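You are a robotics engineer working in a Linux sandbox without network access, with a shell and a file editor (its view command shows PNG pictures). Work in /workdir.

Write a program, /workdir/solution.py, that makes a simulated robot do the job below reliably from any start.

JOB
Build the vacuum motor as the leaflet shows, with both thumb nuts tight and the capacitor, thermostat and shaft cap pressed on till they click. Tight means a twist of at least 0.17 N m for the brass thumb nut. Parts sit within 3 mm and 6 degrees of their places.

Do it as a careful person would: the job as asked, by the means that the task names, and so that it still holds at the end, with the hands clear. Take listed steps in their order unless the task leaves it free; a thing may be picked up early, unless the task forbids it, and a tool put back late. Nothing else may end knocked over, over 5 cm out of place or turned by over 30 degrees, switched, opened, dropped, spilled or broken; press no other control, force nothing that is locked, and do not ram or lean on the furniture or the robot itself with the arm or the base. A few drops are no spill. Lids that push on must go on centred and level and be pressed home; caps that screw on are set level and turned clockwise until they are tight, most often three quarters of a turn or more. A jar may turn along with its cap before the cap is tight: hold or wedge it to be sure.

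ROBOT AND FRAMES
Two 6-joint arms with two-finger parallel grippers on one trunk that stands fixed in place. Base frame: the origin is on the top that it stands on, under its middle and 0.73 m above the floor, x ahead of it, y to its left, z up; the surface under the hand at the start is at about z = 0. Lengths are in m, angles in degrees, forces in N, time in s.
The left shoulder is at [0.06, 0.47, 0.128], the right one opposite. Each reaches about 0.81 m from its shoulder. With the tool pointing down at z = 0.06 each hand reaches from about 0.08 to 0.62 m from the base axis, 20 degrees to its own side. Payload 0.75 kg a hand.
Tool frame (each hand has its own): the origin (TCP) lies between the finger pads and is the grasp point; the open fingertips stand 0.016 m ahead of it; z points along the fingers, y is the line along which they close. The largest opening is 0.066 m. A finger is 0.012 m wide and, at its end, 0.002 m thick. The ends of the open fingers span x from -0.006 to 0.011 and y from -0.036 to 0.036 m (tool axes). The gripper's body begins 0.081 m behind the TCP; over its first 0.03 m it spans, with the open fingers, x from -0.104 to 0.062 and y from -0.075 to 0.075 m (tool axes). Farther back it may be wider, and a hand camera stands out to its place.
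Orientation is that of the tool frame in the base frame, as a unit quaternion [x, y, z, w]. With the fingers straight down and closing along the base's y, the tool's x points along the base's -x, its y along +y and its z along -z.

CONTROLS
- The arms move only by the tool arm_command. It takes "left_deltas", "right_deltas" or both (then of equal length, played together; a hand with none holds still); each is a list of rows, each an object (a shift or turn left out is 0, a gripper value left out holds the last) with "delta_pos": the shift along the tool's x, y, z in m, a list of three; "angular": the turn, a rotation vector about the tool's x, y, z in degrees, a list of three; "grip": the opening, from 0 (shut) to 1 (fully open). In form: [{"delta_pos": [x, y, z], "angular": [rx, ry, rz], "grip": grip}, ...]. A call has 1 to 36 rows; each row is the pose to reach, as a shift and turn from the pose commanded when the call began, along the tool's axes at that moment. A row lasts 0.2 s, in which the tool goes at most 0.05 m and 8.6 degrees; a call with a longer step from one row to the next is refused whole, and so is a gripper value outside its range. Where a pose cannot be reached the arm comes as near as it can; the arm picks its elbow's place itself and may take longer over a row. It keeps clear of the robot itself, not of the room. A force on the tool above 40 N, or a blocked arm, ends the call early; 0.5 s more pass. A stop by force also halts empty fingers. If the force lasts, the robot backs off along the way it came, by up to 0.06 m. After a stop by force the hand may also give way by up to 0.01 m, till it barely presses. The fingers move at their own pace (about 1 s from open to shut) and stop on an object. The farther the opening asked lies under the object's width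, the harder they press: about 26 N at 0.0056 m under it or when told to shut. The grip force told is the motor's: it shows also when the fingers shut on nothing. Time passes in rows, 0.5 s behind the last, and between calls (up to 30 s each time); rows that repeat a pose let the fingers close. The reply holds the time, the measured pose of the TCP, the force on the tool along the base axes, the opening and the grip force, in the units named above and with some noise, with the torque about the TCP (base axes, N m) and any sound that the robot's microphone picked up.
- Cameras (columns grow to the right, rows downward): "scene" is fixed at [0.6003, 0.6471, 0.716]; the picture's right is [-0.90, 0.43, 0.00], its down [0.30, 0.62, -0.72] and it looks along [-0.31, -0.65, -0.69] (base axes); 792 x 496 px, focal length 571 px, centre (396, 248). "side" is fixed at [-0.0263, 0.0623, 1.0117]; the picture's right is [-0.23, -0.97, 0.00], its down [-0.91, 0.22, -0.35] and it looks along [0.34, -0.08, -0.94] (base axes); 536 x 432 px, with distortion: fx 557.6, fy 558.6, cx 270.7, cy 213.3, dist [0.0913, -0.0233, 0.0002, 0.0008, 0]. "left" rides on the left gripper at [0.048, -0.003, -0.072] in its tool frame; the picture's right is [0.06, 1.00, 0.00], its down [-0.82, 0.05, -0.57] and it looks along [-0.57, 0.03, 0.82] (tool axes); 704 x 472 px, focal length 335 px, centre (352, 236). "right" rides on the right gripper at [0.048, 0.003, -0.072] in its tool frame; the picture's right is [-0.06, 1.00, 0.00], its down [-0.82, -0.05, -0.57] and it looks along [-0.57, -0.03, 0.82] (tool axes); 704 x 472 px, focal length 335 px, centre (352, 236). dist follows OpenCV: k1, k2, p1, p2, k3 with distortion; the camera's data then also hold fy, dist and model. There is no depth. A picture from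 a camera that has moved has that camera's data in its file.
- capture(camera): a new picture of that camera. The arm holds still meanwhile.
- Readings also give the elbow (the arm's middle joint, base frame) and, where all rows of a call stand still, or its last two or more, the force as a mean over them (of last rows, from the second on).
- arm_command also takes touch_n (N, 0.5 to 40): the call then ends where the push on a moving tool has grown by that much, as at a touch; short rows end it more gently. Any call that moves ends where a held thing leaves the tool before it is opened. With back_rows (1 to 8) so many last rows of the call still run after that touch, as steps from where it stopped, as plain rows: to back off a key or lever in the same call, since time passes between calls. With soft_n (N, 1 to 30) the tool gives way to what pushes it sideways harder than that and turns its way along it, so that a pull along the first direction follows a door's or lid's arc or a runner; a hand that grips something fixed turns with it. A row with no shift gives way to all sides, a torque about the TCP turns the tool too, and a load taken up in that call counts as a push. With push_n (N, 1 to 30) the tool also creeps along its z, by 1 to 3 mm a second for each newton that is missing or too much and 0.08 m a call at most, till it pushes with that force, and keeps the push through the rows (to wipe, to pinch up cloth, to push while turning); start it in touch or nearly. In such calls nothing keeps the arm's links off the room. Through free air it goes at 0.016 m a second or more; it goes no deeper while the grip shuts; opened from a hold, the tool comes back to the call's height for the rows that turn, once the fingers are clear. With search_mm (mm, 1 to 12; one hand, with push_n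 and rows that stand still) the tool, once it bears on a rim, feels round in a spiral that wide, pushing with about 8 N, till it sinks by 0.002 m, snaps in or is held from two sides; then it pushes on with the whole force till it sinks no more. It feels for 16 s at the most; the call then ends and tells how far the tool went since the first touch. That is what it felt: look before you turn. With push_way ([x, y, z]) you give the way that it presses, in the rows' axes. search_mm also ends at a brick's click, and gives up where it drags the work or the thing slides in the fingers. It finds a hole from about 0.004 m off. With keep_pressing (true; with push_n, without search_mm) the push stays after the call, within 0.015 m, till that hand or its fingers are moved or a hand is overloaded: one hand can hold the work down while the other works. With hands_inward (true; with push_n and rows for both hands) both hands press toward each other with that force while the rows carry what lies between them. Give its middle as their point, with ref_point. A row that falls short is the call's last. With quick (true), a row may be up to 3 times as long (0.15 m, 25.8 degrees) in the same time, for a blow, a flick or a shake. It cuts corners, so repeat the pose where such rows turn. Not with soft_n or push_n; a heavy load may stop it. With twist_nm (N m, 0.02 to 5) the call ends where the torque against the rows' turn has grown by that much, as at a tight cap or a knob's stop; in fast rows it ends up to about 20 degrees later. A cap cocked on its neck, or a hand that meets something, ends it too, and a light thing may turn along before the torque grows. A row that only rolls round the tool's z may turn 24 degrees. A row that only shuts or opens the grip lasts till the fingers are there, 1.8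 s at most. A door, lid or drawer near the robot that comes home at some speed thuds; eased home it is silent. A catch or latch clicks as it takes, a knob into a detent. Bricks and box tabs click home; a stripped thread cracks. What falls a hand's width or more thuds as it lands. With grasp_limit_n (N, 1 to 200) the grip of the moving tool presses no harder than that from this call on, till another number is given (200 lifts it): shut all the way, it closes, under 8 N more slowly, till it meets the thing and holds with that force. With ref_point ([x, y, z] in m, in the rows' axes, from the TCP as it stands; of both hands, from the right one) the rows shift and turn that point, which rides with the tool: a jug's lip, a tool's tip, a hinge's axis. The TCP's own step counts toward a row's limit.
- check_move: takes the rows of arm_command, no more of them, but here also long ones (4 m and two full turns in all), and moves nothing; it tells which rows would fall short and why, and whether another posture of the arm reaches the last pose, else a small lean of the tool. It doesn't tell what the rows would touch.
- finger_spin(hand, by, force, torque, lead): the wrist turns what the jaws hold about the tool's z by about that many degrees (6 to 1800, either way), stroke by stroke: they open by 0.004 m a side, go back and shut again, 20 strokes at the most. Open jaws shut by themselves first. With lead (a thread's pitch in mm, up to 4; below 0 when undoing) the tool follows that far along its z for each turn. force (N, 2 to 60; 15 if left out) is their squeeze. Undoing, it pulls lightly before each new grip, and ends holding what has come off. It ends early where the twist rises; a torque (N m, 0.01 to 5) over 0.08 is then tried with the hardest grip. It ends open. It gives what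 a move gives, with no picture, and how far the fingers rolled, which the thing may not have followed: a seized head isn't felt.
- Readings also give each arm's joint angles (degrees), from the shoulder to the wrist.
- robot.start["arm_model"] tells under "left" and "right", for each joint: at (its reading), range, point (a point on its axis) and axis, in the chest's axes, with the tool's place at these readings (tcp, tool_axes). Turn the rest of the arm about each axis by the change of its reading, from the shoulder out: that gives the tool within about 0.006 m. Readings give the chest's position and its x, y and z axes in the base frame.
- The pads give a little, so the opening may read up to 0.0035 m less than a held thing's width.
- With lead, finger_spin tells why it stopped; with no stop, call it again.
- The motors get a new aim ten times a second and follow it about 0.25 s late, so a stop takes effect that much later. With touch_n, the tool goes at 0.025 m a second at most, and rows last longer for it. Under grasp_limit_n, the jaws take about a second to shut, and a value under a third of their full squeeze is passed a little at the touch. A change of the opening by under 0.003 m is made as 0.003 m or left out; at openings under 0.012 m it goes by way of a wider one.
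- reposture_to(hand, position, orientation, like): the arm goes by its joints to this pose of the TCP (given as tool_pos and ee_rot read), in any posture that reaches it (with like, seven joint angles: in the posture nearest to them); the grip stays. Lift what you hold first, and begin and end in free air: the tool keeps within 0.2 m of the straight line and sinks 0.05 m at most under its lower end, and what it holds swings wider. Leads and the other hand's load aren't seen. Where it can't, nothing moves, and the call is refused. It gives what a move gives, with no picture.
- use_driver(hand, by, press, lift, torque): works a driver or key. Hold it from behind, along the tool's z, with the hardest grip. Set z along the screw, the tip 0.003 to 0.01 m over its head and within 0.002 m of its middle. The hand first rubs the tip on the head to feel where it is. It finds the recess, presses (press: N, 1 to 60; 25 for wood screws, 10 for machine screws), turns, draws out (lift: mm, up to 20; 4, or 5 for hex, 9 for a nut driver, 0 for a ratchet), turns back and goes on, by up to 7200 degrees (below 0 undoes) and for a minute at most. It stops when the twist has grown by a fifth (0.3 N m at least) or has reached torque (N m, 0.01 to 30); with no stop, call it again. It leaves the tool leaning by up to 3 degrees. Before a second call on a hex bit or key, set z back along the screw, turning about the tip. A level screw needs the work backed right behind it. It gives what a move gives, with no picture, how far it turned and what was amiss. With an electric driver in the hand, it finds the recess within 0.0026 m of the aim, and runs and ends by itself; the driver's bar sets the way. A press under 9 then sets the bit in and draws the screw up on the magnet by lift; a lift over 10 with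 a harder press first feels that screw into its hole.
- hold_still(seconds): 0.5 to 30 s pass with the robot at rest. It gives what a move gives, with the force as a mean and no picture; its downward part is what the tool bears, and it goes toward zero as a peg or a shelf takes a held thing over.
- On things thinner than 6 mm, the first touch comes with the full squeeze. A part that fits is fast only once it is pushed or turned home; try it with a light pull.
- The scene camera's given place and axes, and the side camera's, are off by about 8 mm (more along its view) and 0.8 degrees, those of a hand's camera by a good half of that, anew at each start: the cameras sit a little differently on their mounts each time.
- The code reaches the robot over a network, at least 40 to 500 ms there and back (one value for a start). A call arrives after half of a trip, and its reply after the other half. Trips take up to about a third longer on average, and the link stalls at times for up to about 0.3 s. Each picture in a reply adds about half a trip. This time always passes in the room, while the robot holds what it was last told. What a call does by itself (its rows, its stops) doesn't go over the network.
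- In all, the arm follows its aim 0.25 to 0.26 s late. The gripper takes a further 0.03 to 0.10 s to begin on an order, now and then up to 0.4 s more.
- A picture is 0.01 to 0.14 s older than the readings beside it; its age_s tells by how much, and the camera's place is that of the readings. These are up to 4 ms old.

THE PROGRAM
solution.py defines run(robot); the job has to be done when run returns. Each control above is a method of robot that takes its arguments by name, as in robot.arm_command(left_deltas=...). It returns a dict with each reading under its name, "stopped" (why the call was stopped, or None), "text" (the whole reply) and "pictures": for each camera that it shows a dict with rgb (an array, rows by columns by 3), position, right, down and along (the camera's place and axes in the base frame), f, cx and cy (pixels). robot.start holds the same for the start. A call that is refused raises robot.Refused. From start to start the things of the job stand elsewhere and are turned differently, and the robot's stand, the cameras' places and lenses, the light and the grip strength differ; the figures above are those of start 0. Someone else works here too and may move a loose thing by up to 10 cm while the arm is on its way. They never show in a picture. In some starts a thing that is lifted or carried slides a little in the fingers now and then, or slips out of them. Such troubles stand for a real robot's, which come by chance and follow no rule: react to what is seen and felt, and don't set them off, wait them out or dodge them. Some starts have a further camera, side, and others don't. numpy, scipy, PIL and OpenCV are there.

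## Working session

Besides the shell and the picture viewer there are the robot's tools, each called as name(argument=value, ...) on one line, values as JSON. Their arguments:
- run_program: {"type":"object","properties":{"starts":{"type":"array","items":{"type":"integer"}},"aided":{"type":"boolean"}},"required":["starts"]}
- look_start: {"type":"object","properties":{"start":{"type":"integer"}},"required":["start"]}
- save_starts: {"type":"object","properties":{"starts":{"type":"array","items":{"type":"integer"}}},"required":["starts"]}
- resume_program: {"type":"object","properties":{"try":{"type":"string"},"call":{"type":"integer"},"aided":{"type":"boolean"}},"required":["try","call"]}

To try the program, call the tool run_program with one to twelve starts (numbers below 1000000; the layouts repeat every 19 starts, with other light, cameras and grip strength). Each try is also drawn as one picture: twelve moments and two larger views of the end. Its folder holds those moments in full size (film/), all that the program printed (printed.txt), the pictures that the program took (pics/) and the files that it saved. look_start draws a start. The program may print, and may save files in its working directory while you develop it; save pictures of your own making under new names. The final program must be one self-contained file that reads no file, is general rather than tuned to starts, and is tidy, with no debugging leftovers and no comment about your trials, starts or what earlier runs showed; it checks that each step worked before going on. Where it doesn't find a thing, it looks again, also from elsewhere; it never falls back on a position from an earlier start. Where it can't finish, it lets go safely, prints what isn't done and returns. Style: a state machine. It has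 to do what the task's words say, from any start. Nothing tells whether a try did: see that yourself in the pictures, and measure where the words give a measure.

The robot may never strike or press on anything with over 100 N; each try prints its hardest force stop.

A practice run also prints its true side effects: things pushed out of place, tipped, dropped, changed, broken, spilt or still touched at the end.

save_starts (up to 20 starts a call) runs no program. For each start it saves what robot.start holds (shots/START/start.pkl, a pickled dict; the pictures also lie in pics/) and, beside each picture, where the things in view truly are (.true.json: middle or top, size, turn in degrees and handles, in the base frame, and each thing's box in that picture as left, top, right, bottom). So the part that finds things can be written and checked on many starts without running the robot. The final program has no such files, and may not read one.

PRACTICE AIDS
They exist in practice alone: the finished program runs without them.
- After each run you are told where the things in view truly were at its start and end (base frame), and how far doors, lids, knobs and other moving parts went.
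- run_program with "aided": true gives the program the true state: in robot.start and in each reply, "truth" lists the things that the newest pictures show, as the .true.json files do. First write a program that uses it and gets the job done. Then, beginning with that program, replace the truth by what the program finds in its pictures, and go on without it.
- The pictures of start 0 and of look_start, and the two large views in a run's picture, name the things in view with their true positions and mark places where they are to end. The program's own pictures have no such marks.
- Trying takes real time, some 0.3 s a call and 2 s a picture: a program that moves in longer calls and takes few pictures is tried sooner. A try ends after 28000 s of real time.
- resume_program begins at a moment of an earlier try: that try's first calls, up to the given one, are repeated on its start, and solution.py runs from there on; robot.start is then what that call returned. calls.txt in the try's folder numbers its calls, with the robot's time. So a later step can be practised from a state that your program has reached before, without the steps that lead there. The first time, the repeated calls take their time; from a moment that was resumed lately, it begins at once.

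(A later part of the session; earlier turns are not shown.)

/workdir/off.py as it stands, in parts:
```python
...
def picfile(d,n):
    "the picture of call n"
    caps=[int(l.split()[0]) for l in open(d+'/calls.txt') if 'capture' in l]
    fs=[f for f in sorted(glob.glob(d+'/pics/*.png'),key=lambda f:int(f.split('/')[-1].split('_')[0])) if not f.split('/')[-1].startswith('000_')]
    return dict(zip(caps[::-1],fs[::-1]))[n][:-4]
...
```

```bash
cd /workdir; python3 - <<'E'
import cv2,numpy as np
from off import picfile
d='/workdir/runs/052_start111'
L=[l.split() for l in open(d+'/calls.txt')]
caps=[int(l[0]) for l in L if l[3]=='capture']
cs=[c for c in caps if 421<c<=425]+[c for c in caps if 469<c<=473]
print(cs)
ims=[cv2.imread(picfile(d,c)+'.png') for c in cs[:4]]
cv2.imwrite('v/a.png',np.vstack([np.hstack(ims[:2]),np.hstack(ims[2:4])]))
d='/workdir/runs/052_start104'
L=[l.split() for l in open(d+'/calls.txt')]
caps=[int(l[0]) for l in L if l[3]=='capture']
cs=[c for c in caps if 337<c<=400]
print(cs)
ims=[cv2.imread(picfile(d,c)+'.png') for c in cs[:6]]
ims=[cv2.resize(i,None,fx=.8,fy=.8,interpolation=cv2.INTER_AREA) for i in ims]
cv2.imwrite('v/b.png',np.vstack([np.hstack(ims[:3]),np.hstack(ims[3:6])]))
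E
cat src/60_scene.py
```

```text
[423, 425, 471, 473]
[341, 343, 358, 361, 363, 365, 367, 369, 371, 373, 375, 378, 380, 382, 384, 386, 388, 390, 392, 395, 397, 399]


# ---------------------------------------------------------------- what is known of the bench

MAT_TOP, BESIDE_MAT = 0.012, 0.31
SURE_FIT = 0.56
MOTOR_PEAKS = np.array([(-STUD, 0, 160), (0, 0, 194), (STUD, 0, 160)]) * MM
SIGHT = unit(np.array([-0.24, 0, 1]))
BEST_SIGHT = np.array([0, -0.2, 1])


def thinned(points, spacing):
    return points[np.unique(np.round(points / spacing).astype(np.int64) @ [1, 1 << 12, 1 << 24], return_index=True)[1]]


class Scene:
    """The things, the growing motor and the arms' errors, which are estimated with the housing's place."""

    def __init__(self, arms):
        self.arms = arms
        self.things, self.failed = [], []
        self.built = [(shape, np.eye(4)) for shape in [HOUSING] + RODS]
        self.housing = None
        self.mat = np.array([[0.15, -0.45], [0.50, 0.45]])
        self.place = np.zeros(3)
        self.doubt = np.diag(np.r_[Arm.ERROR_SPREAD, Arm.ERROR_SPREAD, 30, 30, 10] ** 2)
        self.fixtures = [post(0, 0, 0.025, 0, 0.45), post(0, 0, 0.055, 0, 0.025)]
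        for x, y, _ in (arm.shoulder for arm in arms):
            foot = np.vstack([octagon(x, y, 0.112, (0.002, 0.01)), octagon(x, y, 0.075, [0.035])])
            self.fixtures += [foot, post(x, y, 0.075, 0.024, 0.17)]
        self.keep_out = [post(*arm.shoulder[:2], 0.116, 0.024, 0.21) for arm in arms] + [post(0, 0, 0.06, 0.024, 0.45)]

    @staticmethod
    def housing_at(place):
        return pose(about(Z, place[2]), (place[0] * MM, place[1] * MM, MAT_TOP))

    def other(self, arm):
        return self.arms[arm is self.arms[0]]

    def put_housing(self, frame, doubt=(30, 30, 10)):
        self.housing = frame
        self.place = np.r_[frame[:2, 3] / MM, heading(frame[:3, 0])]
        self.doubt[-3:], self.doubt[:, -3:] = 0, 0
        self.doubt[-3:, -3:] = np.diag(np.square(doubt))

    def find_housing(self, picture, stir=0.0, least=0.5, learn=True, **options):
        """Fits the motor in a picture, given how many millimetres it may have moved, and learns from the fit."""
        arm, size = picture.arm, len(Arm.ERROR_SPREAD)
        first = self.arms.index(arm) * size
        state = np.r_[self.arms[0].errors, self.arms[1].errors, self.place]

        def predict(change):
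            values = state + change
            camera = arm.tool_at(picture.joints, values[first:first + size]) @ arm.mount
            return inverse(camera) @ self.housing_at(values[-3:])

        doubt = self.doubt + np.diag(np.r_[np.zeros(2 * size), stir, stir, stir] ** 2)
        noise = variance(0.4, 0.2)
        found, change, doubt = fit_and_learn(picture, self.built, predict, doubt, lambda _: noise, **options)
        if found.score < least or found.shown < 0.2:
            return None
        if learn:
            self.arms[0].errors, self.arms[1].errors, self.place = np.split(state + change, [size, 2 * size])
            self.doubt, self.housing = doubt, self.housing_at(self.place)
        return found

    def pushed(self, picture, screens):
        """Whether a picture shows the motor away from where it stood; if so, its new place is taken."""
        stayed = self.find_housing(picture, stir=1, least=0, learn=False, tries=6, screens=screens)
        score = stayed.score if stayed else 0
        if score >= SURE_FIT:
            return False
        least = max(score + 0.08, 0.52)
        return bool(self.find_housing(picture, stir=12, least=least, slide=60, tries=36, screens=screens))

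    def find_motor(self, pictures):
        """Finds the motor again in pictures of the bench: where it stood, or else pushed and turned."""
        def facing(place):
            return sorted(pictures, key=lambda each: angle_between(apply(inverse(each.camera), place), BEST_SIGHT))

        before, centre, guesses = self.housing, apply(self.housing, DECK * MM * Z), []
        if any([self.find_housing(each, stir, slide=20, tries=18) for stir, each in zip((5, 1, 1), facing(centre))]):
            return
        for place, yaw in itertools.product((centre, find_deck(pictures, self)), range(-64, 65, 8)):
            picture = facing(place)[0]
            to_camera, frame = inverse(picture.camera), pose(about(Z, yaw) @ before[:3, :3], (*place[:2], MAT_TOP))
            prior = certainty(10, (1, 1, 4), to_camera[:3, :3])
            found = fit(picture, self.built, to_camera @ frame, prior, slide=60, tries=3)
            guesses.append((found.score * min(found.shown, 0.5), picture.camera @ found.frame))
        self.put_housing(max(guesses, key=lambda guess: guess[0])[1], (10, 10, 4))
        if not self.calibrate(facing(apply(self.housing, DECK * MM * Z))[:4]):
            self.put_housing(before)

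    def seats_shown(self, picture, kind, seat):
        """The ways of sitting at its seat on the motor in which a picture shows a part, each with its score."""
        shape, screens = kind.shape, [(kind.shape, inverse(picture.camera) @ self.housing @ seat)]
        motor = (self.find_housing(picture, stir=2, least=0.42, tries=9, screens=screens)
                 or self.find_housing(picture, stir=8, slide=45, tries=36))
        if motor is None:
            return []
        screens, shown = [(member, motor.frame @ place) for member, place in self.built], []
        for spun in seat @ np.array(kind.spins):
            found = fit(picture, [(shape, np.eye(4))], motor.frame @ spun, certainty(1.2, 1.5), screens, tries=9)
            miss = np.linalg.norm(apply(found.frame, shape.centre) - apply(motor.frame @ spun, shape.centre))
            if found.score > 0.5 and found.shown > 0.4 and miss < 0.003:
                shown.append((found.score, spun))
        return shown

    def calibrate(self, pictures):
        """Learns from the clearest pictures first; returns in how many the housing was found."""
        fits = [(self.find_housing(picture, slide=60, tries=45, learn=False), picture) for picture in pictures]
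        ranked = sorted((pair for pair in fits if pair[0]), key=lambda pair: -pair[0].score)
        return sum(bool(self.find_housing(picture, slide=60, tries=45, least=0.58)) for _, picture in ranked)

    def ground(self, points, margin=0.0):
        """The height of the table or the mat under the points."""
        flat = np.asarray(points)[..., :2]
        return MAT_TOP * ((flat > self.mat[0] - margin) & (flat < self.mat[1] + margin)).all(-1)

    def sunk(self, points):
        """How deep the deepest of the points lies in the mat."""
        return np.c_[points[:, :2] - self.mat[0], self.mat[1] - points[:, :2], MAT_TOP - points[:, 2]].min(1).max()

    def bodies(self):
        return [(shape, self.housing @ place) for shape, place in self.built]

    def obstacles(self, ignore=()):
        clouds = [apply(thing.frame, thing.kind.shape.cloud) for thing in self.things if thing not in ignore]
        motor = [apply(self.housing @ place, shape.cloud) for shape, place in self.built if self.housing is not None]
        return thinned(np.vstack(clouds + motor + self.fixtures + self.keep_out), 0.003)

    def headroom(self, points):
        """How far points stay above the bench, within its width and short of the leaflet that leans behind the mat."""
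        (x, y, z), ((_, right), (far, left)) = points.T, self.mat
        above, within = z - self.ground(points, 0.003), BESIDE_MAT + np.minimum(left - y, y - right)
        return np.min([above, within, (far + 0.015 - x) * 0.88 + z * 0.47])

    def clearance(self, arm, tool, opening, obstacles, load=None):
        """How near the room comes to the fingers, and to the gripper's body, the forearm or a (shape, pose) load."""
        fingers, body = hand_distances(obstacles, tool, opening)
        finger_corners, body_corners = hand_corners(opening)
        fingers = min(fingers, self.headroom(apply(tool, finger_corners)) + 0.002)
        body = min(body, self.headroom(apply(tool, body_corners)))
        if self.housing is not None:
            body = min(body, arm.forearm_distance(tool, apply(self.housing, MOTOR_PEAKS)))
        if load:
            shape, frame = load[0], tool @ load[1]
            outside = abs((obstacles - frame[:3, 3]) @ frame[:3, :3] - shape.centre) - (shape.box[1] - shape.centre)
            body = min(body, outside.T.max(0).min(), self.headroom(apply(frame, shape.cloud)))
        return fingers, body

    def way_out(self, arm, tool, opening, obstacles, load=None):
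        """Joint readings along a straight way from a tight place into free air, or None."""
        tight = min(self.clearance(arm, tool, opening, obstacles, load))
        if tight > 0.02:
            return []
        slanting = [unit(up * Z + about(Z, side)[:, 0]) for up in (1, 0.2) for side in range(0, 360, 45)]
        for way in [Z, -tool[:3, 2]] + slanting:
            tools = np.array([shift(*way * length) @ tool for length in np.arange(0.012, 0.2, 0.012)])
            spare = arm.spare(arm.backward(tools))
            for count, each in enumerate(tools):
                room = min(self.clearance(arm, each, opening, obstacles, load))
                if spare[count] < 0 or room < max(tight - 0.0015, min(0.7 * tight, 0.01)):
                    break
                if room > 0.024:
                    return [arm.joints_for(passed) for passed in tools[:count + 1]]
        return None

    def route(self, arm, goal, opening, load=None):
        """Three legs of joint readings that lead to a tool pose clear of everything, or None.

        The first leads out into free air and the last, for which the fingers take the opening, from there to the pose.
        """
        obstacles, checked = np.vstack([self.obstacles(), self.other(arm).cloud()]), {}

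        def room_at(tool, width=arm.width):
            return min(self.clearance(arm, tool, width, obstacles, load))

        out = self.way_out(arm, arm.tool, arm.width, obstacles, load) or []
        into = (self.way_out(arm, goal, opening, obstacles, load) or [])[::-1] + [arm.joints_for(goal)]
        start, end = ([arm.joints] + out)[-1], into[0]
        nooks = [(tool[:3, 3], room_at(tool)) for tool in map(arm.tool_at, (start, end))]
        if min(nooks[1][1], room_at(arm.tool_at(end), opening)) < 0.002:
            return None

        def clear(joints):
            tool = arm.tool_at(joints)
            needed = min(room - 0.002 + 0.08 * np.linalg.norm(tool[:3, 3] - place) for place, room in nooks)
            return room_at(tool) > min(needed, 0.017)

        def free(a, b):
            key, count = (*a, *b), math.ceil(abs(b - a).max() / 1.5) + 1
            if key not in checked:
                shares = sorted(np.arange(1, count + 1) / count, key=lambda share: abs(share - 0.5))
                checked[key] = all(clear(a + share * (b - a)) for share in shares)
            return checked[key]

        def raised(joints, height):
            """Ways to begin a path: up by a height and, with a load, from there on with the fingers pointing down."""
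            tool = arm.tool_at(joints)
            inward = unit((arm.shoulder - tool[:3, 3]) * [1, 1, 0])
            for back in (0, 0.02, 0.04, 0.07, 0.1):
                place = tool[:3, 3] + inward * back + Z * height
                higher = arm.joints_for(pose(tool[:3, :3], place))
                upright = arm.joints_for(pose(swing(tool[:3, 2], -Z) @ tool[:3, :3], place))
                if arm.spare(higher) > -2 and abs(higher - joints).max() < 60:
                    if load and arm.spare(upright) > -2 and tool[2, 2] > -0.9:
                        return [[joints, higher], [joints, higher, upright]]
                    return [[joints, higher]]
            return []

        def middles(a, b):
            """Ways to join a path's ends: directly, by way of a high posture or, with a load, on a straight line."""
            if load:
                tools = arm.tool_at(np.linspace(a, b, 8))
                tools[:, :3, 3] = np.linspace(tools[0, :3, 3], tools[-1, :3, 3], 8)
                line = arm.joints_for(tools)
                if arm.spare(line).min() > -2 and abs(np.diff(line, axis=0)).max() < 60:
                    return [[], hubs, list(line[1:-1])]
            return [[], hubs]

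        def toll(path):
            """The length of a path; with a load, the stretches that are high or near the bench's rim count more."""
            places = arm.tool_at(np.vstack([np.linspace(a, b, 6) for a, b in zip(path, path[1:])]))[:, :3, 3]
            weights = 1 + bool(load) * (10 * places[1:, 2] + 200 * np.maximum(0.14 - places[1:, 0], 0))
            return weights @ np.linalg.norm(np.diff(places, axis=0), axis=1)

        hubs = [np.r_[np.clip(joints[0], -70, 70), -22, 100, 0, 85, joints[5]] for joints in (start, end)]
        ups, downs = ([[joints]] + [each for height in (0.03, 0.06, 0.11, 0.2) for each in raised(joints, height)]
                      for joints in (start, end))
        plain = [up + middle + down[::-1] for up in ups for down in downs for middle in middles(up[-1], down[-1])]
        plain.sort(key=toll)
        path = next((path for path in plain if all(map(free, path, path[1:]))), None) or groped(start, end, hubs, free)
        return path and (out, path[1:], into[1:])


def groped(start, end, hubs, free):
    """A path through joint space, or None: trees of free steps grow from both ends until they meet."""
    chance, trees, weights = np.random.default_rng(0), ([[start]], [[end]]), np.array([1, 1, 1, 0.5, 0.5, 0.3])

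    def nearest(tree, joints):
        return tree[np.linalg.norm((np.array([branch[-1] for branch in tree]) - joints) * weights, axis=1).argmin()]

    for attempt in range(3000):
        side = attempt % 2
        middle = (start, end)[side] + chance.random() * (hubs[chance.integers(2)] - (start, end)[side])
        aim = np.clip(middle + chance.normal(size=6) * 12 / weights, Arm.LOWEST + 3, Arm.HIGHEST - 3)
        branch = nearest(trees[side], aim)
        way = aim - branch[-1]
        joints = branch[-1] + way * min(1, chance.choice((3, 12)) / np.linalg.norm(way * weights))
        if free(branch[-1], joints):
            trees[side].append(branch + [joints])
            other = nearest(trees[1 - side], joints)
            if free(joints, other[-1]):
                steps, path = (branch + [joints] + other[::-1])[::1 - 2 * side], [start]
                while len(steps) > 1:
                    steps = steps[next((k for k in range(len(steps) - 1, 1, -1) if free(steps[0], steps[k])), 1):]
                    path.append(steps[0])
                return path
    return None


def viewpoint(arm, target, distance, axes, sight=SIGHT):
    """The tool pose that shows the target along a line of sight; the usual one passes just beyond the fingertips."""
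    return pose(axes, target - axes @ (distance * sight + arm.mount[:3, 3]))
```

View /workdir/v/a.png

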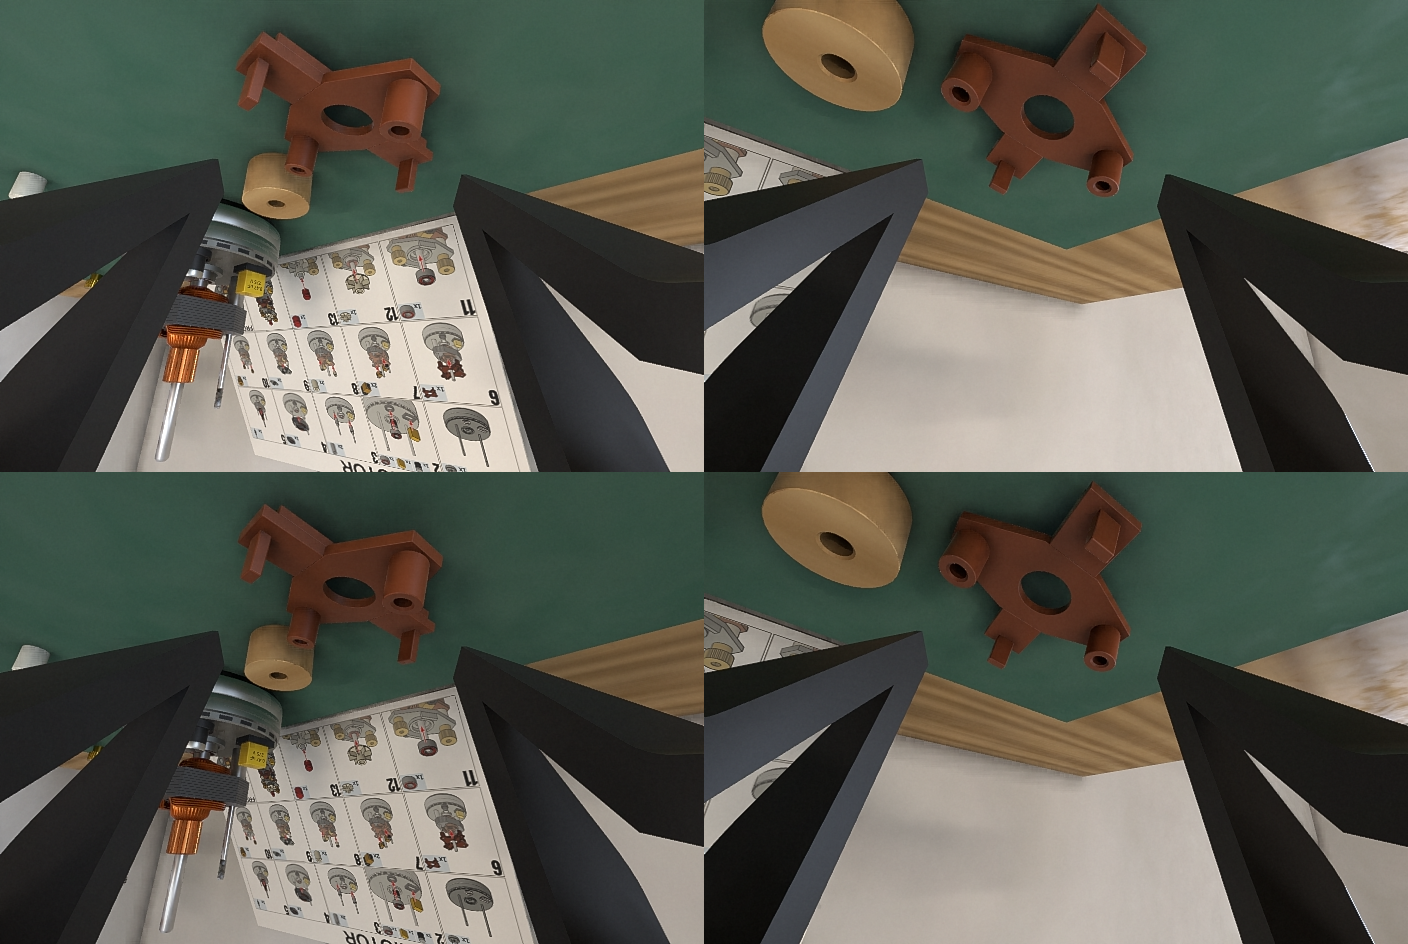

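View /workdir/v/b.png

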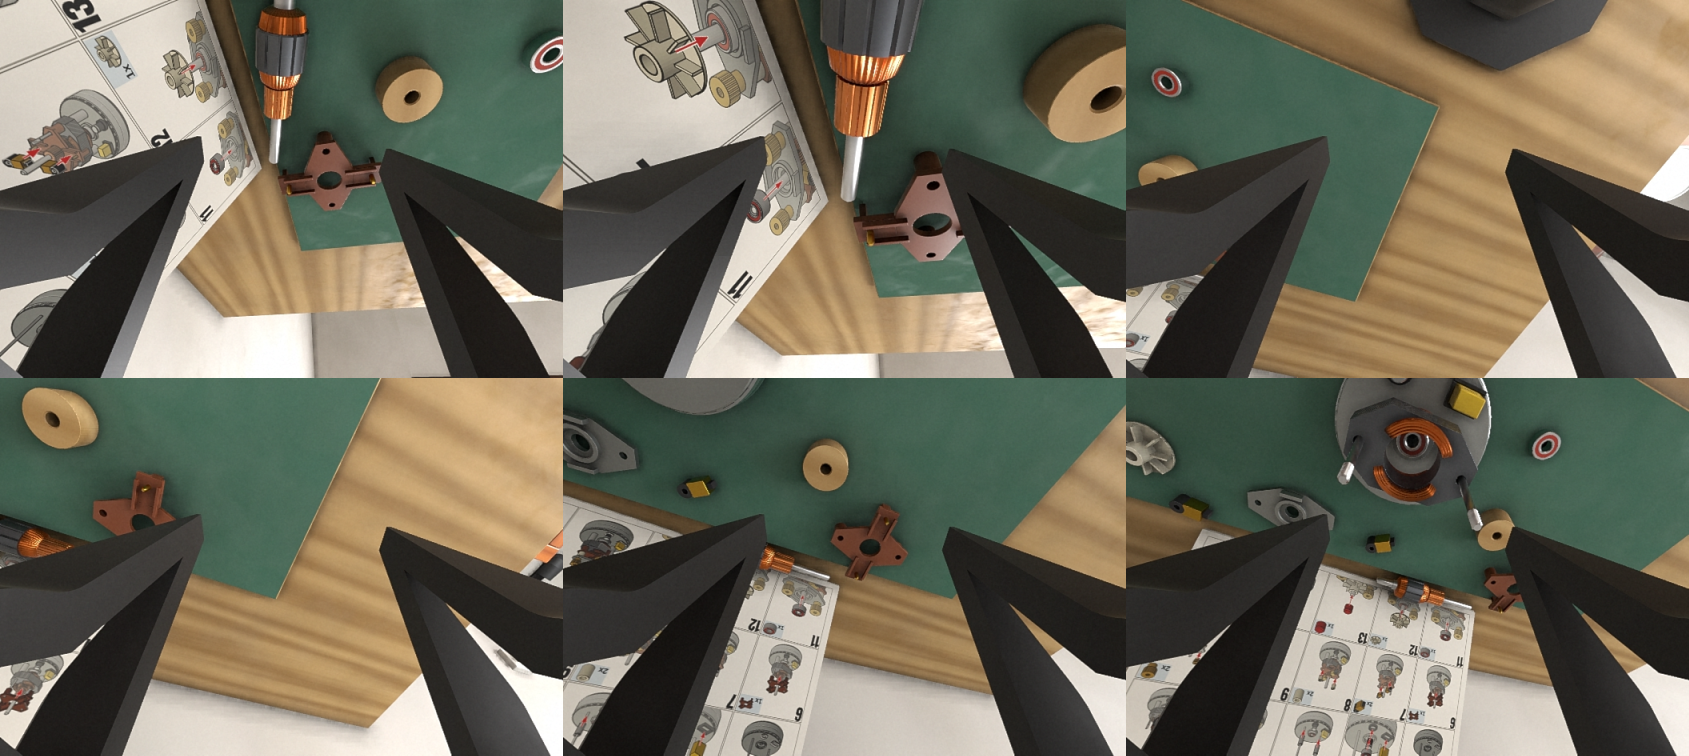

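```bash
cd /workdir; cat src/65_spot.py; grep -n "PLATE\|BRACKET\|^FAN\|^ARMATURE" -A4 src/30_parts.py | head -50
```

```text
# ---------------------------------------------------------------- finding parts by their paint and outline

# Each paint is a mix of (share, means, spreads) over log red/green, log blue/green and log brightness.
PAINTS = {
    "mat": [(0.85, -0.30, -0.17, 4.39, 0.04, 0.035, 0.20), (0.15, -0.26, -0.16, 3.95, 0.05, 0.05, 0.35)],
    "wood": [(0.80, 0.22, -0.37, 4.74, 0.035, 0.05, 0.22), (0.20, 0.22, -0.36, 4.25, 0.04, 0.06, 0.40)],
    "steel": [(0.65, 0.05, -0.06, 4.89, 0.07, 0.04, 0.28), (0.20, -0.25, -0.17, 4.10, 0.12, 0.05, 0.21),
              (0.15, 0.21, -0.36, 4.38, 0.05, 0.08, 0.19)],
    "grey": [(0.90, 0.02, -0.06, 4.60, 0.035, 0.035, 0.25), (0.10, -0.13, -0.11, 4.11, 0.07, 0.04, 0.20)],
    "iron": [(0.71, 0.01, -0.02, 4.31, 0.04, 0.04, 0.23), (0.29, 0.00, -0.13, 3.90, 0.21, 0.07, 0.37)],
    "black": [(0.73, 0.02, -0.04, 3.98, 0.04, 0.04, 0.23), (0.27, -0.08, -0.14, 3.69, 0.11, 0.09, 0.32)],
    "hole": [(0.6, 0.02, -0.10, 3.60, 0.10, 0.10, 0.40), (0.4, 0.15, -0.35, 3.80, 0.20, 0.25, 0.40)],
    "white": [(0.81, 0.04, -0.12, 5.05, 0.03, 0.04, 0.26), (0.19, 0.04, -0.16, 4.52, 0.05, 0.04, 0.23)],
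    "copper": [(0.43, 0.54, -0.56, 4.37, 0.06, 0.08, 0.29), (0.39, 0.65, -0.74, 4.15, 0.05, 0.09, 0.29),
               (0.18, 0.30, -0.34, 4.21, 0.14, 0.11, 0.68)],
    "brown": [(0.89, 0.48, -0.29, 4.27, 0.05, 0.05, 0.20), (0.11, 0.42, -0.34, 3.94, 0.13, 0.10, 0.33)],
    "brass": [(0.46, 0.27, -0.96, 4.51, 0.03, 0.10, 0.17), (0.39, -0.06, -0.83, 3.69, 0.12, 0.30, 0.25),
              (0.15, 0.19, -0.65, 4.47, 0.06, 0.12, 0.22)],
    "yellow": [(0.85, 0.19, -1.10, 4.75, 0.03, 0.11, 0.18), (0.15, 0.20, -1.25, 4.35, 0.04, 0.18, 0.22)],
    "red": [(0.55, 0.88, -0.14, 4.42, 0.13, 0.05, 0.20), (0.2, 0.56, -0.10, 4.59, 0.14, 0.04, 0.18),
            (0.25, 1.00, -0.24, 3.80, 0.13, 0.08, 0.28)]}
PAINT_INDEX = {name: index for index, name in enumerate(PAINTS)}
MAT_RGB, WOOD_RGB = np.array([62, 87, 72]), np.array([141, 112, 74])


def hues(rgb):
    logs = np.log(rgb + 10)
    return np.stack([logs[..., 0] - logs[..., 1], logs[..., 2] - logs[..., 1], logs.mean(-1)], -1)


def odds_table():
    """How much likelier each paint is than bare bench, in fortieths of a log.

    There is a row for each of 64 levels of red, green and blue: over the table, over the mat's edge and over the mat.
    The last row stands for a pixel that tells nothing.
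    """
    colours = hues(np.indices((64, 64, 64), np.float32).reshape(3, -1).T * 4 + 2)

    def density(mix):
        return mix[0] * np.exp(-0.5 * (((colours - mix[1:4]) / mix[4:]) ** 2).sum(1)) / (15.7 * np.prod(mix[4:]))

    likely = [np.log(0.25 + sum(map(density, mixes)), dtype=np.float32) for mixes in PAINTS.values()]
    bare = np.maximum([likely[1], np.maximum(*likely[:2]), likely[0]], functools.reduce(np.maximum, likely) - 3.7)
    return np.stack([np.append(np.round(40 * np.clip(paint - bare, -3, 3)), 0).astype(np.int8) for paint in likely], 1)


ODDS = odds_table()


def on_level(picture, pixels, height):
    """Where the rays through pixels meet a level plane."""
    camera = picture.camera
    rays = picture.rays(pixels) @ camera[:3, :3].T
    return camera[:3, 3] + rays * (height - camera[2, 3]) / np.minimum(rays[..., 2:], -0.01)


def bench_view(picture):
    """The colours evened out by those of mat and table, each pixel's place on the bench, and the mat's pixels."""
    rgb = cv2.GaussianBlur(picture.rgb.astype(np.float32), (0, 0), 0.8)
    places = np.array([on_level(picture, row, MAT_TOP)[:, :2].astype(np.float32)
                       for row in np.indices(rgb.shape[:2], np.int16)[::-1].transpose(1, 2, 0)])
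    red, blue, _ = np.moveaxis(hues(rgb), -1, 0)
    bench = (picture.free > 0) & (abs(places[..., 0] - 0.29) < 0.29) & (abs(places[..., 1]) < 0.6)
    green = bench & (red < -0.17) & (blue < 0.1)
    wooden = bench & (abs(red - 0.22) < 0.12) & (abs(blue + 0.38) < 0.17)
    gain = np.median(np.vstack([MAT_RGB / (rgb[green] + 0.1), WOOD_RGB / (rgb[wooden] + 0.1), np.ones(3)]), 0)
    return np.clip(rgb * gain, 0, 255), places, green


def find_mat(pictures):
    """The mat's near right and far left corners."""
    points = []
    for picture in pictures:
        _, places, green = bench_view(picture)
        green = cv2.morphologyEx(green.astype(np.uint8), cv2.MORPH_OPEN, np.ones((7, 7), np.uint8)) > 0
        near = ((places - picture.camera[:2, 3]) ** 2).sum(2) + (picture.camera[2, 3] - MAT_TOP) ** 2 < 0.38 ** 2
        points.append(places[green & near][::3])
    return np.percentile(np.vstack(points), (0.05, 99.95), axis=0) + [[-0.001], [0.001]]


def with_odds(picture, scene):
    """A copy of the picture that has for each pixel its row in the table of odds."""
    rgb, places, _ = bench_view(picture)
    x, y = places[..., 0], places[..., 1]
    inside = np.min([x - scene.mat[0, 0], y - scene.mat[0, 1], scene.mat[1, 0] - x, scene.mat[1, 1] - y], 0)
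    ground = np.digitize(inside, (-0.009, 0.009))
    colour = (rgb.astype(np.uint8) >> 2) @ np.array([4096, 64, 1], np.int32)
    view = copy.copy(picture)
    view.free = picture.free * (x < scene.mat[1, 0] + 0.015) * (x > -0.05) * (abs(y) < 0.6)
    view.rows = np.where(view.free, ground * 64 ** 3 + colour, -1).astype(np.int32)
    return view


def odds_of(view, paint, every=1):
    return ODDS[view.rows[::every, ::every], PAINT_INDEX[paint]].astype(np.float32) / 40


def blank_out(view, clouds, frame=np.eye(4)):
    """Takes no more notice of what the outlines of clouds of points cover."""
    covered, to_camera = np.zeros_like(view.free), inverse(view.camera) @ frame
    for cloud in clouds:
        seen = apply(to_camera, cloud)
        seen = seen[seen[:, 2] > 0.03]
        if len(seen) > 2:
            cv2.fillConvexPoly(covered, cv2.convexHull(np.round(view.project(seen)).astype(np.int32)), 1)
    covered = cv2.dilate(covered, np.ones((7, 7), np.uint8)) > 0
    view.rows[covered], view.free[covered] = -1, 0


def painted_samples(view, shape, frame):
    """Face samples in sight of the camera, their paints, and the square millimetres that each stands for."""
    way = unit(apply(inverse(frame), view.camera[:3, 3]) - shape.centre)
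    return samples_towards(shape, tuple(np.round(5 * way)), tuple(np.round(2 * frame[2, :3])))


@functools.lru_cache(maxsize=2000)
def samples_towards(shape, way, up):
    every, way = max(1, len(shape.faces) // 330), unit(np.array(way))
    index = shape.shuffle[::every]
    index = index[shape.normals[index] @ way > 0.1]
    index = index[~shape.hides(shape.faces[index], shape.centre + 0.25 * way)]
    facing = shape.normals[index] @ way
    mirrors_bench = (shape.paints[index] == "steel") & ((2 * facing[:, None] * shape.normals[index] - way) @ up < 0)
    paints = np.array([PAINT_INDEX[paint] for paint in shape.paints[index]])
    return shape.faces[index], paints, facing * np.where(mirrors_bench, 0.05, 1) * every * (1.3 * shape.step / MM) ** 2


def paint_scores(view, samples, frames):
    """For each pose in the camera's frame, the mean odds of the samples' paints."""
    points, paints, areas = samples
    pixels = view.project(points @ frames[:, :3, :3].transpose(0, 2, 1) + frames[:, None, :3, 3])
    columns, rows = np.moveaxis(np.round(pixels).astype(int), -1, 0)
    height, width = view.free.shape
    inside = (columns >= 0) & (columns < width) & (rows >= 0) & (rows < height)
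    odds = ODDS[view.rows[rows.clip(0, height - 1), columns.clip(0, width - 1)], paints]
    return (odds * inside) @ areas / (40 * areas.sum())


class Sighting(Thing):
    """A part as one picture shows it.

    quality tells how well colours and edges agree, lead how much better they do than in any other pose.
    """

    def __init__(self, kind, view, found, slant):
        seen = found.frame @ shift(*-kind.shape.centre)
        super().__init__(kind, view.camera @ seen, slant)
        samples = painted_samples(view, kind.shape, self.frame)
        self.view, self.shown, self.lead = view, found.shown, 0.0
        self.size = math.sqrt(samples[2].sum()) * (0.9 if slant else 1)
        colours = paint_scores(view, samples, seen[None])[0]
        self.quality = colours / 3 / max(found.shown, 0.6) + 2.5 * (found.score - 0.45)
        self.merit = self.size * self.quality * self.shown


def resting_poses(scene, kind, view, pixel):
    """Groups of like poses in which a part may lie at a pixel: level, or propped on the mat's edge if that is near."""
    shape, place, camera = kind.shape, on_level(view, pixel, 0.018), view.camera[:3, 3]
    gaps = np.r_[place[:2] - scene.mat[0], scene.mat[1] - place[:2]]
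    hinge = np.cross(Z, (-X, -Y, X, Y)[np.argmin(gaps)])
    props = [(0, floor) for floor in {MAT_TOP * (gaps.min() > margin) for margin in (-0.005, 0.008)}]
    if abs(gaps.min()) < min(shape.radius, 0.045) + 0.003:
        props += [(slant, 0) for slant in (16, 32, 48)]
    for rotations in kind.postures(9 if shape.radius > 0.04 else 18):
        size = np.ptp(shape.cloud @ rotations[0].T, axis=0)
        for slant, floor in props:
            if slant and size[2] > 1.1 * size[:2].min():
                continue
            group = []
            for rotation in about(hinge, slant) @ rotations:
                height = floor - ((shape.cloud - shape.centre) @ rotation[2]).min()
                centre = camera + (place - camera) * (height - camera[2]) / (place[2] - camera[2])
                group.append(pose(rotation, centre - rotation @ shape.centre))
            yield group, slant


def slid(view, shape, frame, reach):
    """The level shift of a pose, up to reach, that suits the colours best, and how well."""
    line, to_camera = np.linspace(-reach, reach, 7), inverse(view.camera)
    guesses = np.tile(frame, (49, 1, 1))
    guesses[:, :2, 3] += np.stack(np.meshgrid(line, line), -1).reshape(-1, 2)
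    scores = paint_scores(view, painted_samples(view, shape, frame), to_camera @ guesses)
    return scores.max(), guesses[scores.argmax()]


def sight(view, scene, kind, pixel, thorough):
    """The likely ways to explain what lies round a pixel as a part of that kind; if thorough, at every heading."""
    rough, reach = [], 0.25 * kind.shape.radius + 0.003
    for group, slant in resting_poses(scene, kind, view, pixel):
        guesses = sorted((slid(view, kind.shape, frame, reach) for frame in group), key=lambda guess: -guess[0])
        others = [guess for guess in guesses if np.linalg.norm(gap(guess[1], guesses[0][1])[3:]) > 0.7]
        chosen = guesses if thorough and not slant else guesses[:1] + others[:not slant]
        rough += [(*guess, slant) for guess in chosen]
    least = max(0.5, 0.6 * max(guess[0] for guess in rough))
    return [refine(view, kind, frame, slant) for score, frame, slant in rough if score > least]


def refine(view, kind, frame, slant):
    """Brings a rough pose onto the colours, then onto the edges."""
    shape, to_camera, chance = kind.shape, inverse(view.camera), np.random.default_rng(0)
    middle, centred = frame @ shift(*shape.centre), shift(*-shape.centre)
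    samples, tilt = painted_samples(view, shape, frame), 8 if slant else 0.7
    leeway = np.r_[np.array([1, 1, 0]) * (0.05 * shape.radius + MM), np.radians([tilt / 2, tilt / 2, 4])]
    for scale in (1, 0.6, 0.3):
        steps = np.vstack([np.zeros(6), chance.normal(size=(40, 6)) * leeway * scale])
        guesses = np.tile(middle, (len(steps), 1, 1))
        guesses[:, :3, :3] = Rotation.from_rotvec(steps[:, 3:]).as_matrix() @ middle[:3, :3]
        guesses[:, :3, 3] += steps[:, :3]
        middle = guesses[paint_scores(view, samples, to_camera @ guesses @ centred).argmax()]
    prior = certainty((2.5, 2.5, 3 if slant else 1.5), (tilt, tilt, 5), to_camera[:3, :3])
    return Sighting(kind, view, fit(view, [(shape, centred)], to_camera @ middle, prior), slant)


def sharpened(sighting, view):
    """A sighting from close by, with its distance taken from its size in the picture."""
    shape = sighting.kind.shape
    to_camera, tilt = inverse(view.camera), 8 if sighting.slant else 1
    prior = certainty(3, (tilt, tilt, 5), to_camera[:3, :3])
    middle = to_camera @ sighting.frame @ shift(*shape.centre)
    found = fit(view, [(shape, shift(*-shape.centre))], middle, prior, slide=9, tries=9)
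    return Sighting(sighting.kind, view, found, sighting.slant)


def print_on_top(picture, scene, capacitor):
    """How much more print the capacitor shows near its top than near its foot."""
    frame = inverse(picture.camera) @ sharpened(capacitor, with_odds(picture, scene)).frame
    side = -np.sign(frame[:3, 1] @ frame[:3, 3])
    if abs(frame[:3, 1] @ unit(frame[:3, 3])) < 0.25:
        return 0.0
    marks = []
    for middle in (17.5, 6.5):
        patch = [[(x, side * 6.25, middle + z) for x in np.linspace(-6, 6, 25)] for z in np.linspace(-3, 3, 13)]
        pixels = picture.project(apply(frame, np.array(patch) * MM))
        if not picture.in_view(pixels).all():
            return 0.0
        tone = picture.sample(picture.tone, pixels)[..., 0]
        marks.append((np.percentile(tone, 90, axis=1) - tone.mean(1)).mean())
    return marks[0] - marks[1]


def seeds(view, kind):
    """Pixels round which a kind's key paints are thick."""
    size = min(kind.shape.radius, 0.035) * view.focal / view.camera[2, 3] / 2
    thick = cv2.GaussianBlur(np.max([odds_of(view, paint, 2) for paint in kind.keys], 0, initial=0), (0, 0), 0.6 * size)
    peaks = (thick >= cv2.dilate(thick, np.ones((int(size) | 1,) * 2, np.uint8))) & (thick > 0.28)
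    return 2.0 * np.argwhere(peaks)[:, ::-1]


def overlap(a, b):
    """Whether two things claim the same room."""
    small, large = sorted((a, b), key=lambda thing: thing.kind.shape.radius)
    away = (apply(large.frame, large.kind.shape.cloud) - small.centre) * [1, 1, 0.5]
    return np.linalg.norm(away, axis=1).min() < 0.009 or np.linalg.norm((large.centre - small.centre)[:2]) < 0.018


def alike(a, b):
    """Whether two things are the same to the eye, the capacitor's print aside."""
    frames = [a.frame] + [a.frame @ a.kind.over] * (a.kind.shape is CAPACITOR)
    return (a.kind is b.kind and np.linalg.norm(a.centre - b.centre) < 0.009 + 0.1 * a.kind.shape.radius
            and min(a.kind.difference(frame, b.frame) for frame in frames) < 22)


def share_in_view(picture, thing):
    seen = apply(inverse(picture.camera) @ thing.frame, thing.kind.shape.cloud[::5])
    return picture.in_view(picture.project(seen)).mean() * (0.05 < seen[0, 2] < 0.4)


def resighted(thing, view):
    return refine(view, thing.kind, slid(view, thing.kind.shape, thing.frame, 0.007)[1], thing.slant)


def confirmed(sighting, scene, views, look):
    """The best of the sightings that all views give of the same pose, with the quality of them all."""
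    others = [view for view in views if view is not sighting.view and share_in_view(view, sighting) > 0.8]
    sightings = [sighting] + [look(sighting, view) for view in others]
    weights = [each.shown * (0.3 / np.linalg.norm(each.centre - each.view.camera[:3, 3])) ** 2 for each in sightings]
    best = copy.copy(max(sightings, key=lambda each: each.quality * each.shown))
    best.quality = np.dot(weights, [each.quality for each in sightings]) / (sum(weights) + 0.3)
    best.quality -= 60 * max(scene.sunk(apply(best.frame, best.kind.shape.cloud)) - 0.003, 0)
    best.merit = best.quality * math.sqrt(best.size)
    return best


def spot(pictures, scene, stock, known=None):
    """The loose parts that pictures show, no more than are in stock; or only what lies where a known thing lay."""
    views, kept = [with_odds(picture, scene) for picture in pictures], []
    for view in views:
        blank_out(view, scene.fixtures)
        for shape, place in scene.built:
            blank_out(view, shape.pieces, scene.housing @ place)
    for large in (True, False):
        sightings, distinct = [], []
        for view in views:
            for kind in [kind for kind in stock if stock[kind] and (kind.shape.radius > 0.03) == large]:
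                if known:
                    sightings += [resighted(known, view), sharpened(known, view)]
                for pixel in seeds(view, kind):
                    place = on_level(view, pixel, 0.02)
                    close = not known or np.linalg.norm((place - known.centre)[:2]) < 0.02 + kind.shape.radius
                    if close and np.linalg.norm(place - view.camera[:3, 3]) < 0.42:
                        sightings += sight(view, scene, kind, pixel, bool(known) and not large and view in views[-2:])
        for sighting in sorted(sightings, key=lambda each: -each.merit):
            rivals = [other for other in distinct if np.linalg.norm(other.centre - sighting.centre) < 0.02]
            clear = sighting.quality > 0.25 and sighting.shown > 0.55
            if clear and len(rivals) < 8 and not any(alike(sighting, other) for other in rivals):
                distinct.append(sighting)
        ranked = [confirmed(each, scene, views, sharpened if known else resighted) for each in distinct]
        ranked.sort(key=lambda each: -each.merit)
        for sighting in ranked:
            spare = stock[sighting.kind] > sum(other.kind is sighting.kind for other in kept)
            unexplained = share_in_view(sighting.view, sighting) > 0.4 or not kept
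            if spare and unexplained and sighting.quality > 0.25 and not any(overlap(sighting, one) for one in kept):
                rivals = [other.quality for other in ranked if overlap(sighting, other) and not alike(sighting, other)]
                sighting.lead = sighting.quality - max(rivals, default=0)
                kept.append(sighting)
                for view in views:
                    blank_out(view, sighting.kind.shape.pieces, sighting.frame)
    return kept


def find_deck(pictures, scene):
    """Roughly where the middle of the housing's grey deck is."""
    grid = np.mgrid[0.05:0.55:0.004, -0.4:0.4:0.004, MAT_TOP + DECK * MM:1][..., 0].transpose(1, 2, 0)
    total, count = 0, 0.5
    for picture in pictures:
        view = with_odds(picture, scene)
        pixels = view.project(apply(inverse(view.camera), grid))
        total, count = total + view.sample(odds_of(view, "grey"), pixels), count + view.in_view(pixels)
    grey = cv2.GaussianBlur(total / count, (0, 0), 9)
    return grid[np.unravel_index(grey.argmax(), grey.shape)]


def sight_housing(picture, scene, deck):
    """The housing's pose: its round body gives the place, its two black sockets the heading."""
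    view, to_camera = with_odds(picture, scene), inverse(picture.camera)
    frame = slid(view, DRUM, shift(deck[0], deck[1], MAT_TOP), 0.045)[1]
    frame = slid(view, DRUM, frame, 0.012)[1]
    prior = certainty((8, 8, 10), (3, 3, 0.1), to_camera[:3, :3])
    frame = picture.camera @ fit(picture, [(DRUM, np.eye(4))], to_camera @ frame, prior, slide=15, tries=15).frame
    turned = [slid(view, SOCKETS, frame @ pose(about(Z, yaw)), 0.003) for yaw in range(0, 360, 3)]
    return max(turned, key=lambda guess: guess[0])[1]
46:ARMATURE = Shape(
47-    disc(9, 0, 21.5, "steel"), disc(13, 21.5, 27.5, "steel"), disc(13.5, 27.5, 30.5, "copper", top=27),
48-    disc(27, 30.5, 40, "copper", top=31), disc(35.6, 40, 67, "iron"), disc(32.5, 67, 80.6, "copper", top=26),
49-    disc(22.3, 80.6, 105.7, "copper"), disc(9, 105.7, 160, "steel"))
50:PLATE = Shape(
51-    plate([(47, 9), (14, 24.1)], 17, 22, "brown", holes=STUD_HOLES + [(0, 0, 12.75)]),
52-    *[block((-12.1, 12.1), span(s, 20, 52), 17, 22, "brown") for s in SIDES],
53-    *[block(span(t, 8.5, 11.7), span(s, 16.2, 46), 22, 26.2, "brown") for s in SIDES for t in SIDES],
54-    *[disc(3.8, 22, 33, "brass", at=(0, s * PIN)) for s in SIDES],
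--
59:BRACKET = Shape(
60-    plate([(49, 10.1), (15, 26.7)], 0, 5.7, "grey", holes=STUD_HOLES + [(0, 0, 7.6)]),
61-    disc(35.8, 5.7, 10.4, "grey", bore=26.5),
62-    *[block((-12, 12), span(s, 21.9, 26.7), 5.7, 13.6, "grey") for s in SIDES])
63-NUT = Shape(disc(22, 10, 22, "brass", bore=5.8), disc(14.4, 0, 10, "brass", bore=5.8), step=1)
--
65:FAN = Shape(disc(50, 0, 2.5, "white", bore=9.7), disc(19.2, 2.5, 24, "white", bore=9.7),
66-            *[Solid(2.5, 13.5, "white", outline=BLADE @ about(Z, angle)[:2, :2]) for angle in range(0, 360, 45)])
67-CAP = Shape(disc(17.2, 0, 10, "red", bore=9.6), disc(17.2, 10, 12.3, "red"),
68-            disc(17.2, 12.3, 14.6, "red", top=13.5), step=1)
69-STAND = Shape(disc(44, 0, 27, "wood", bore=10.2))
```

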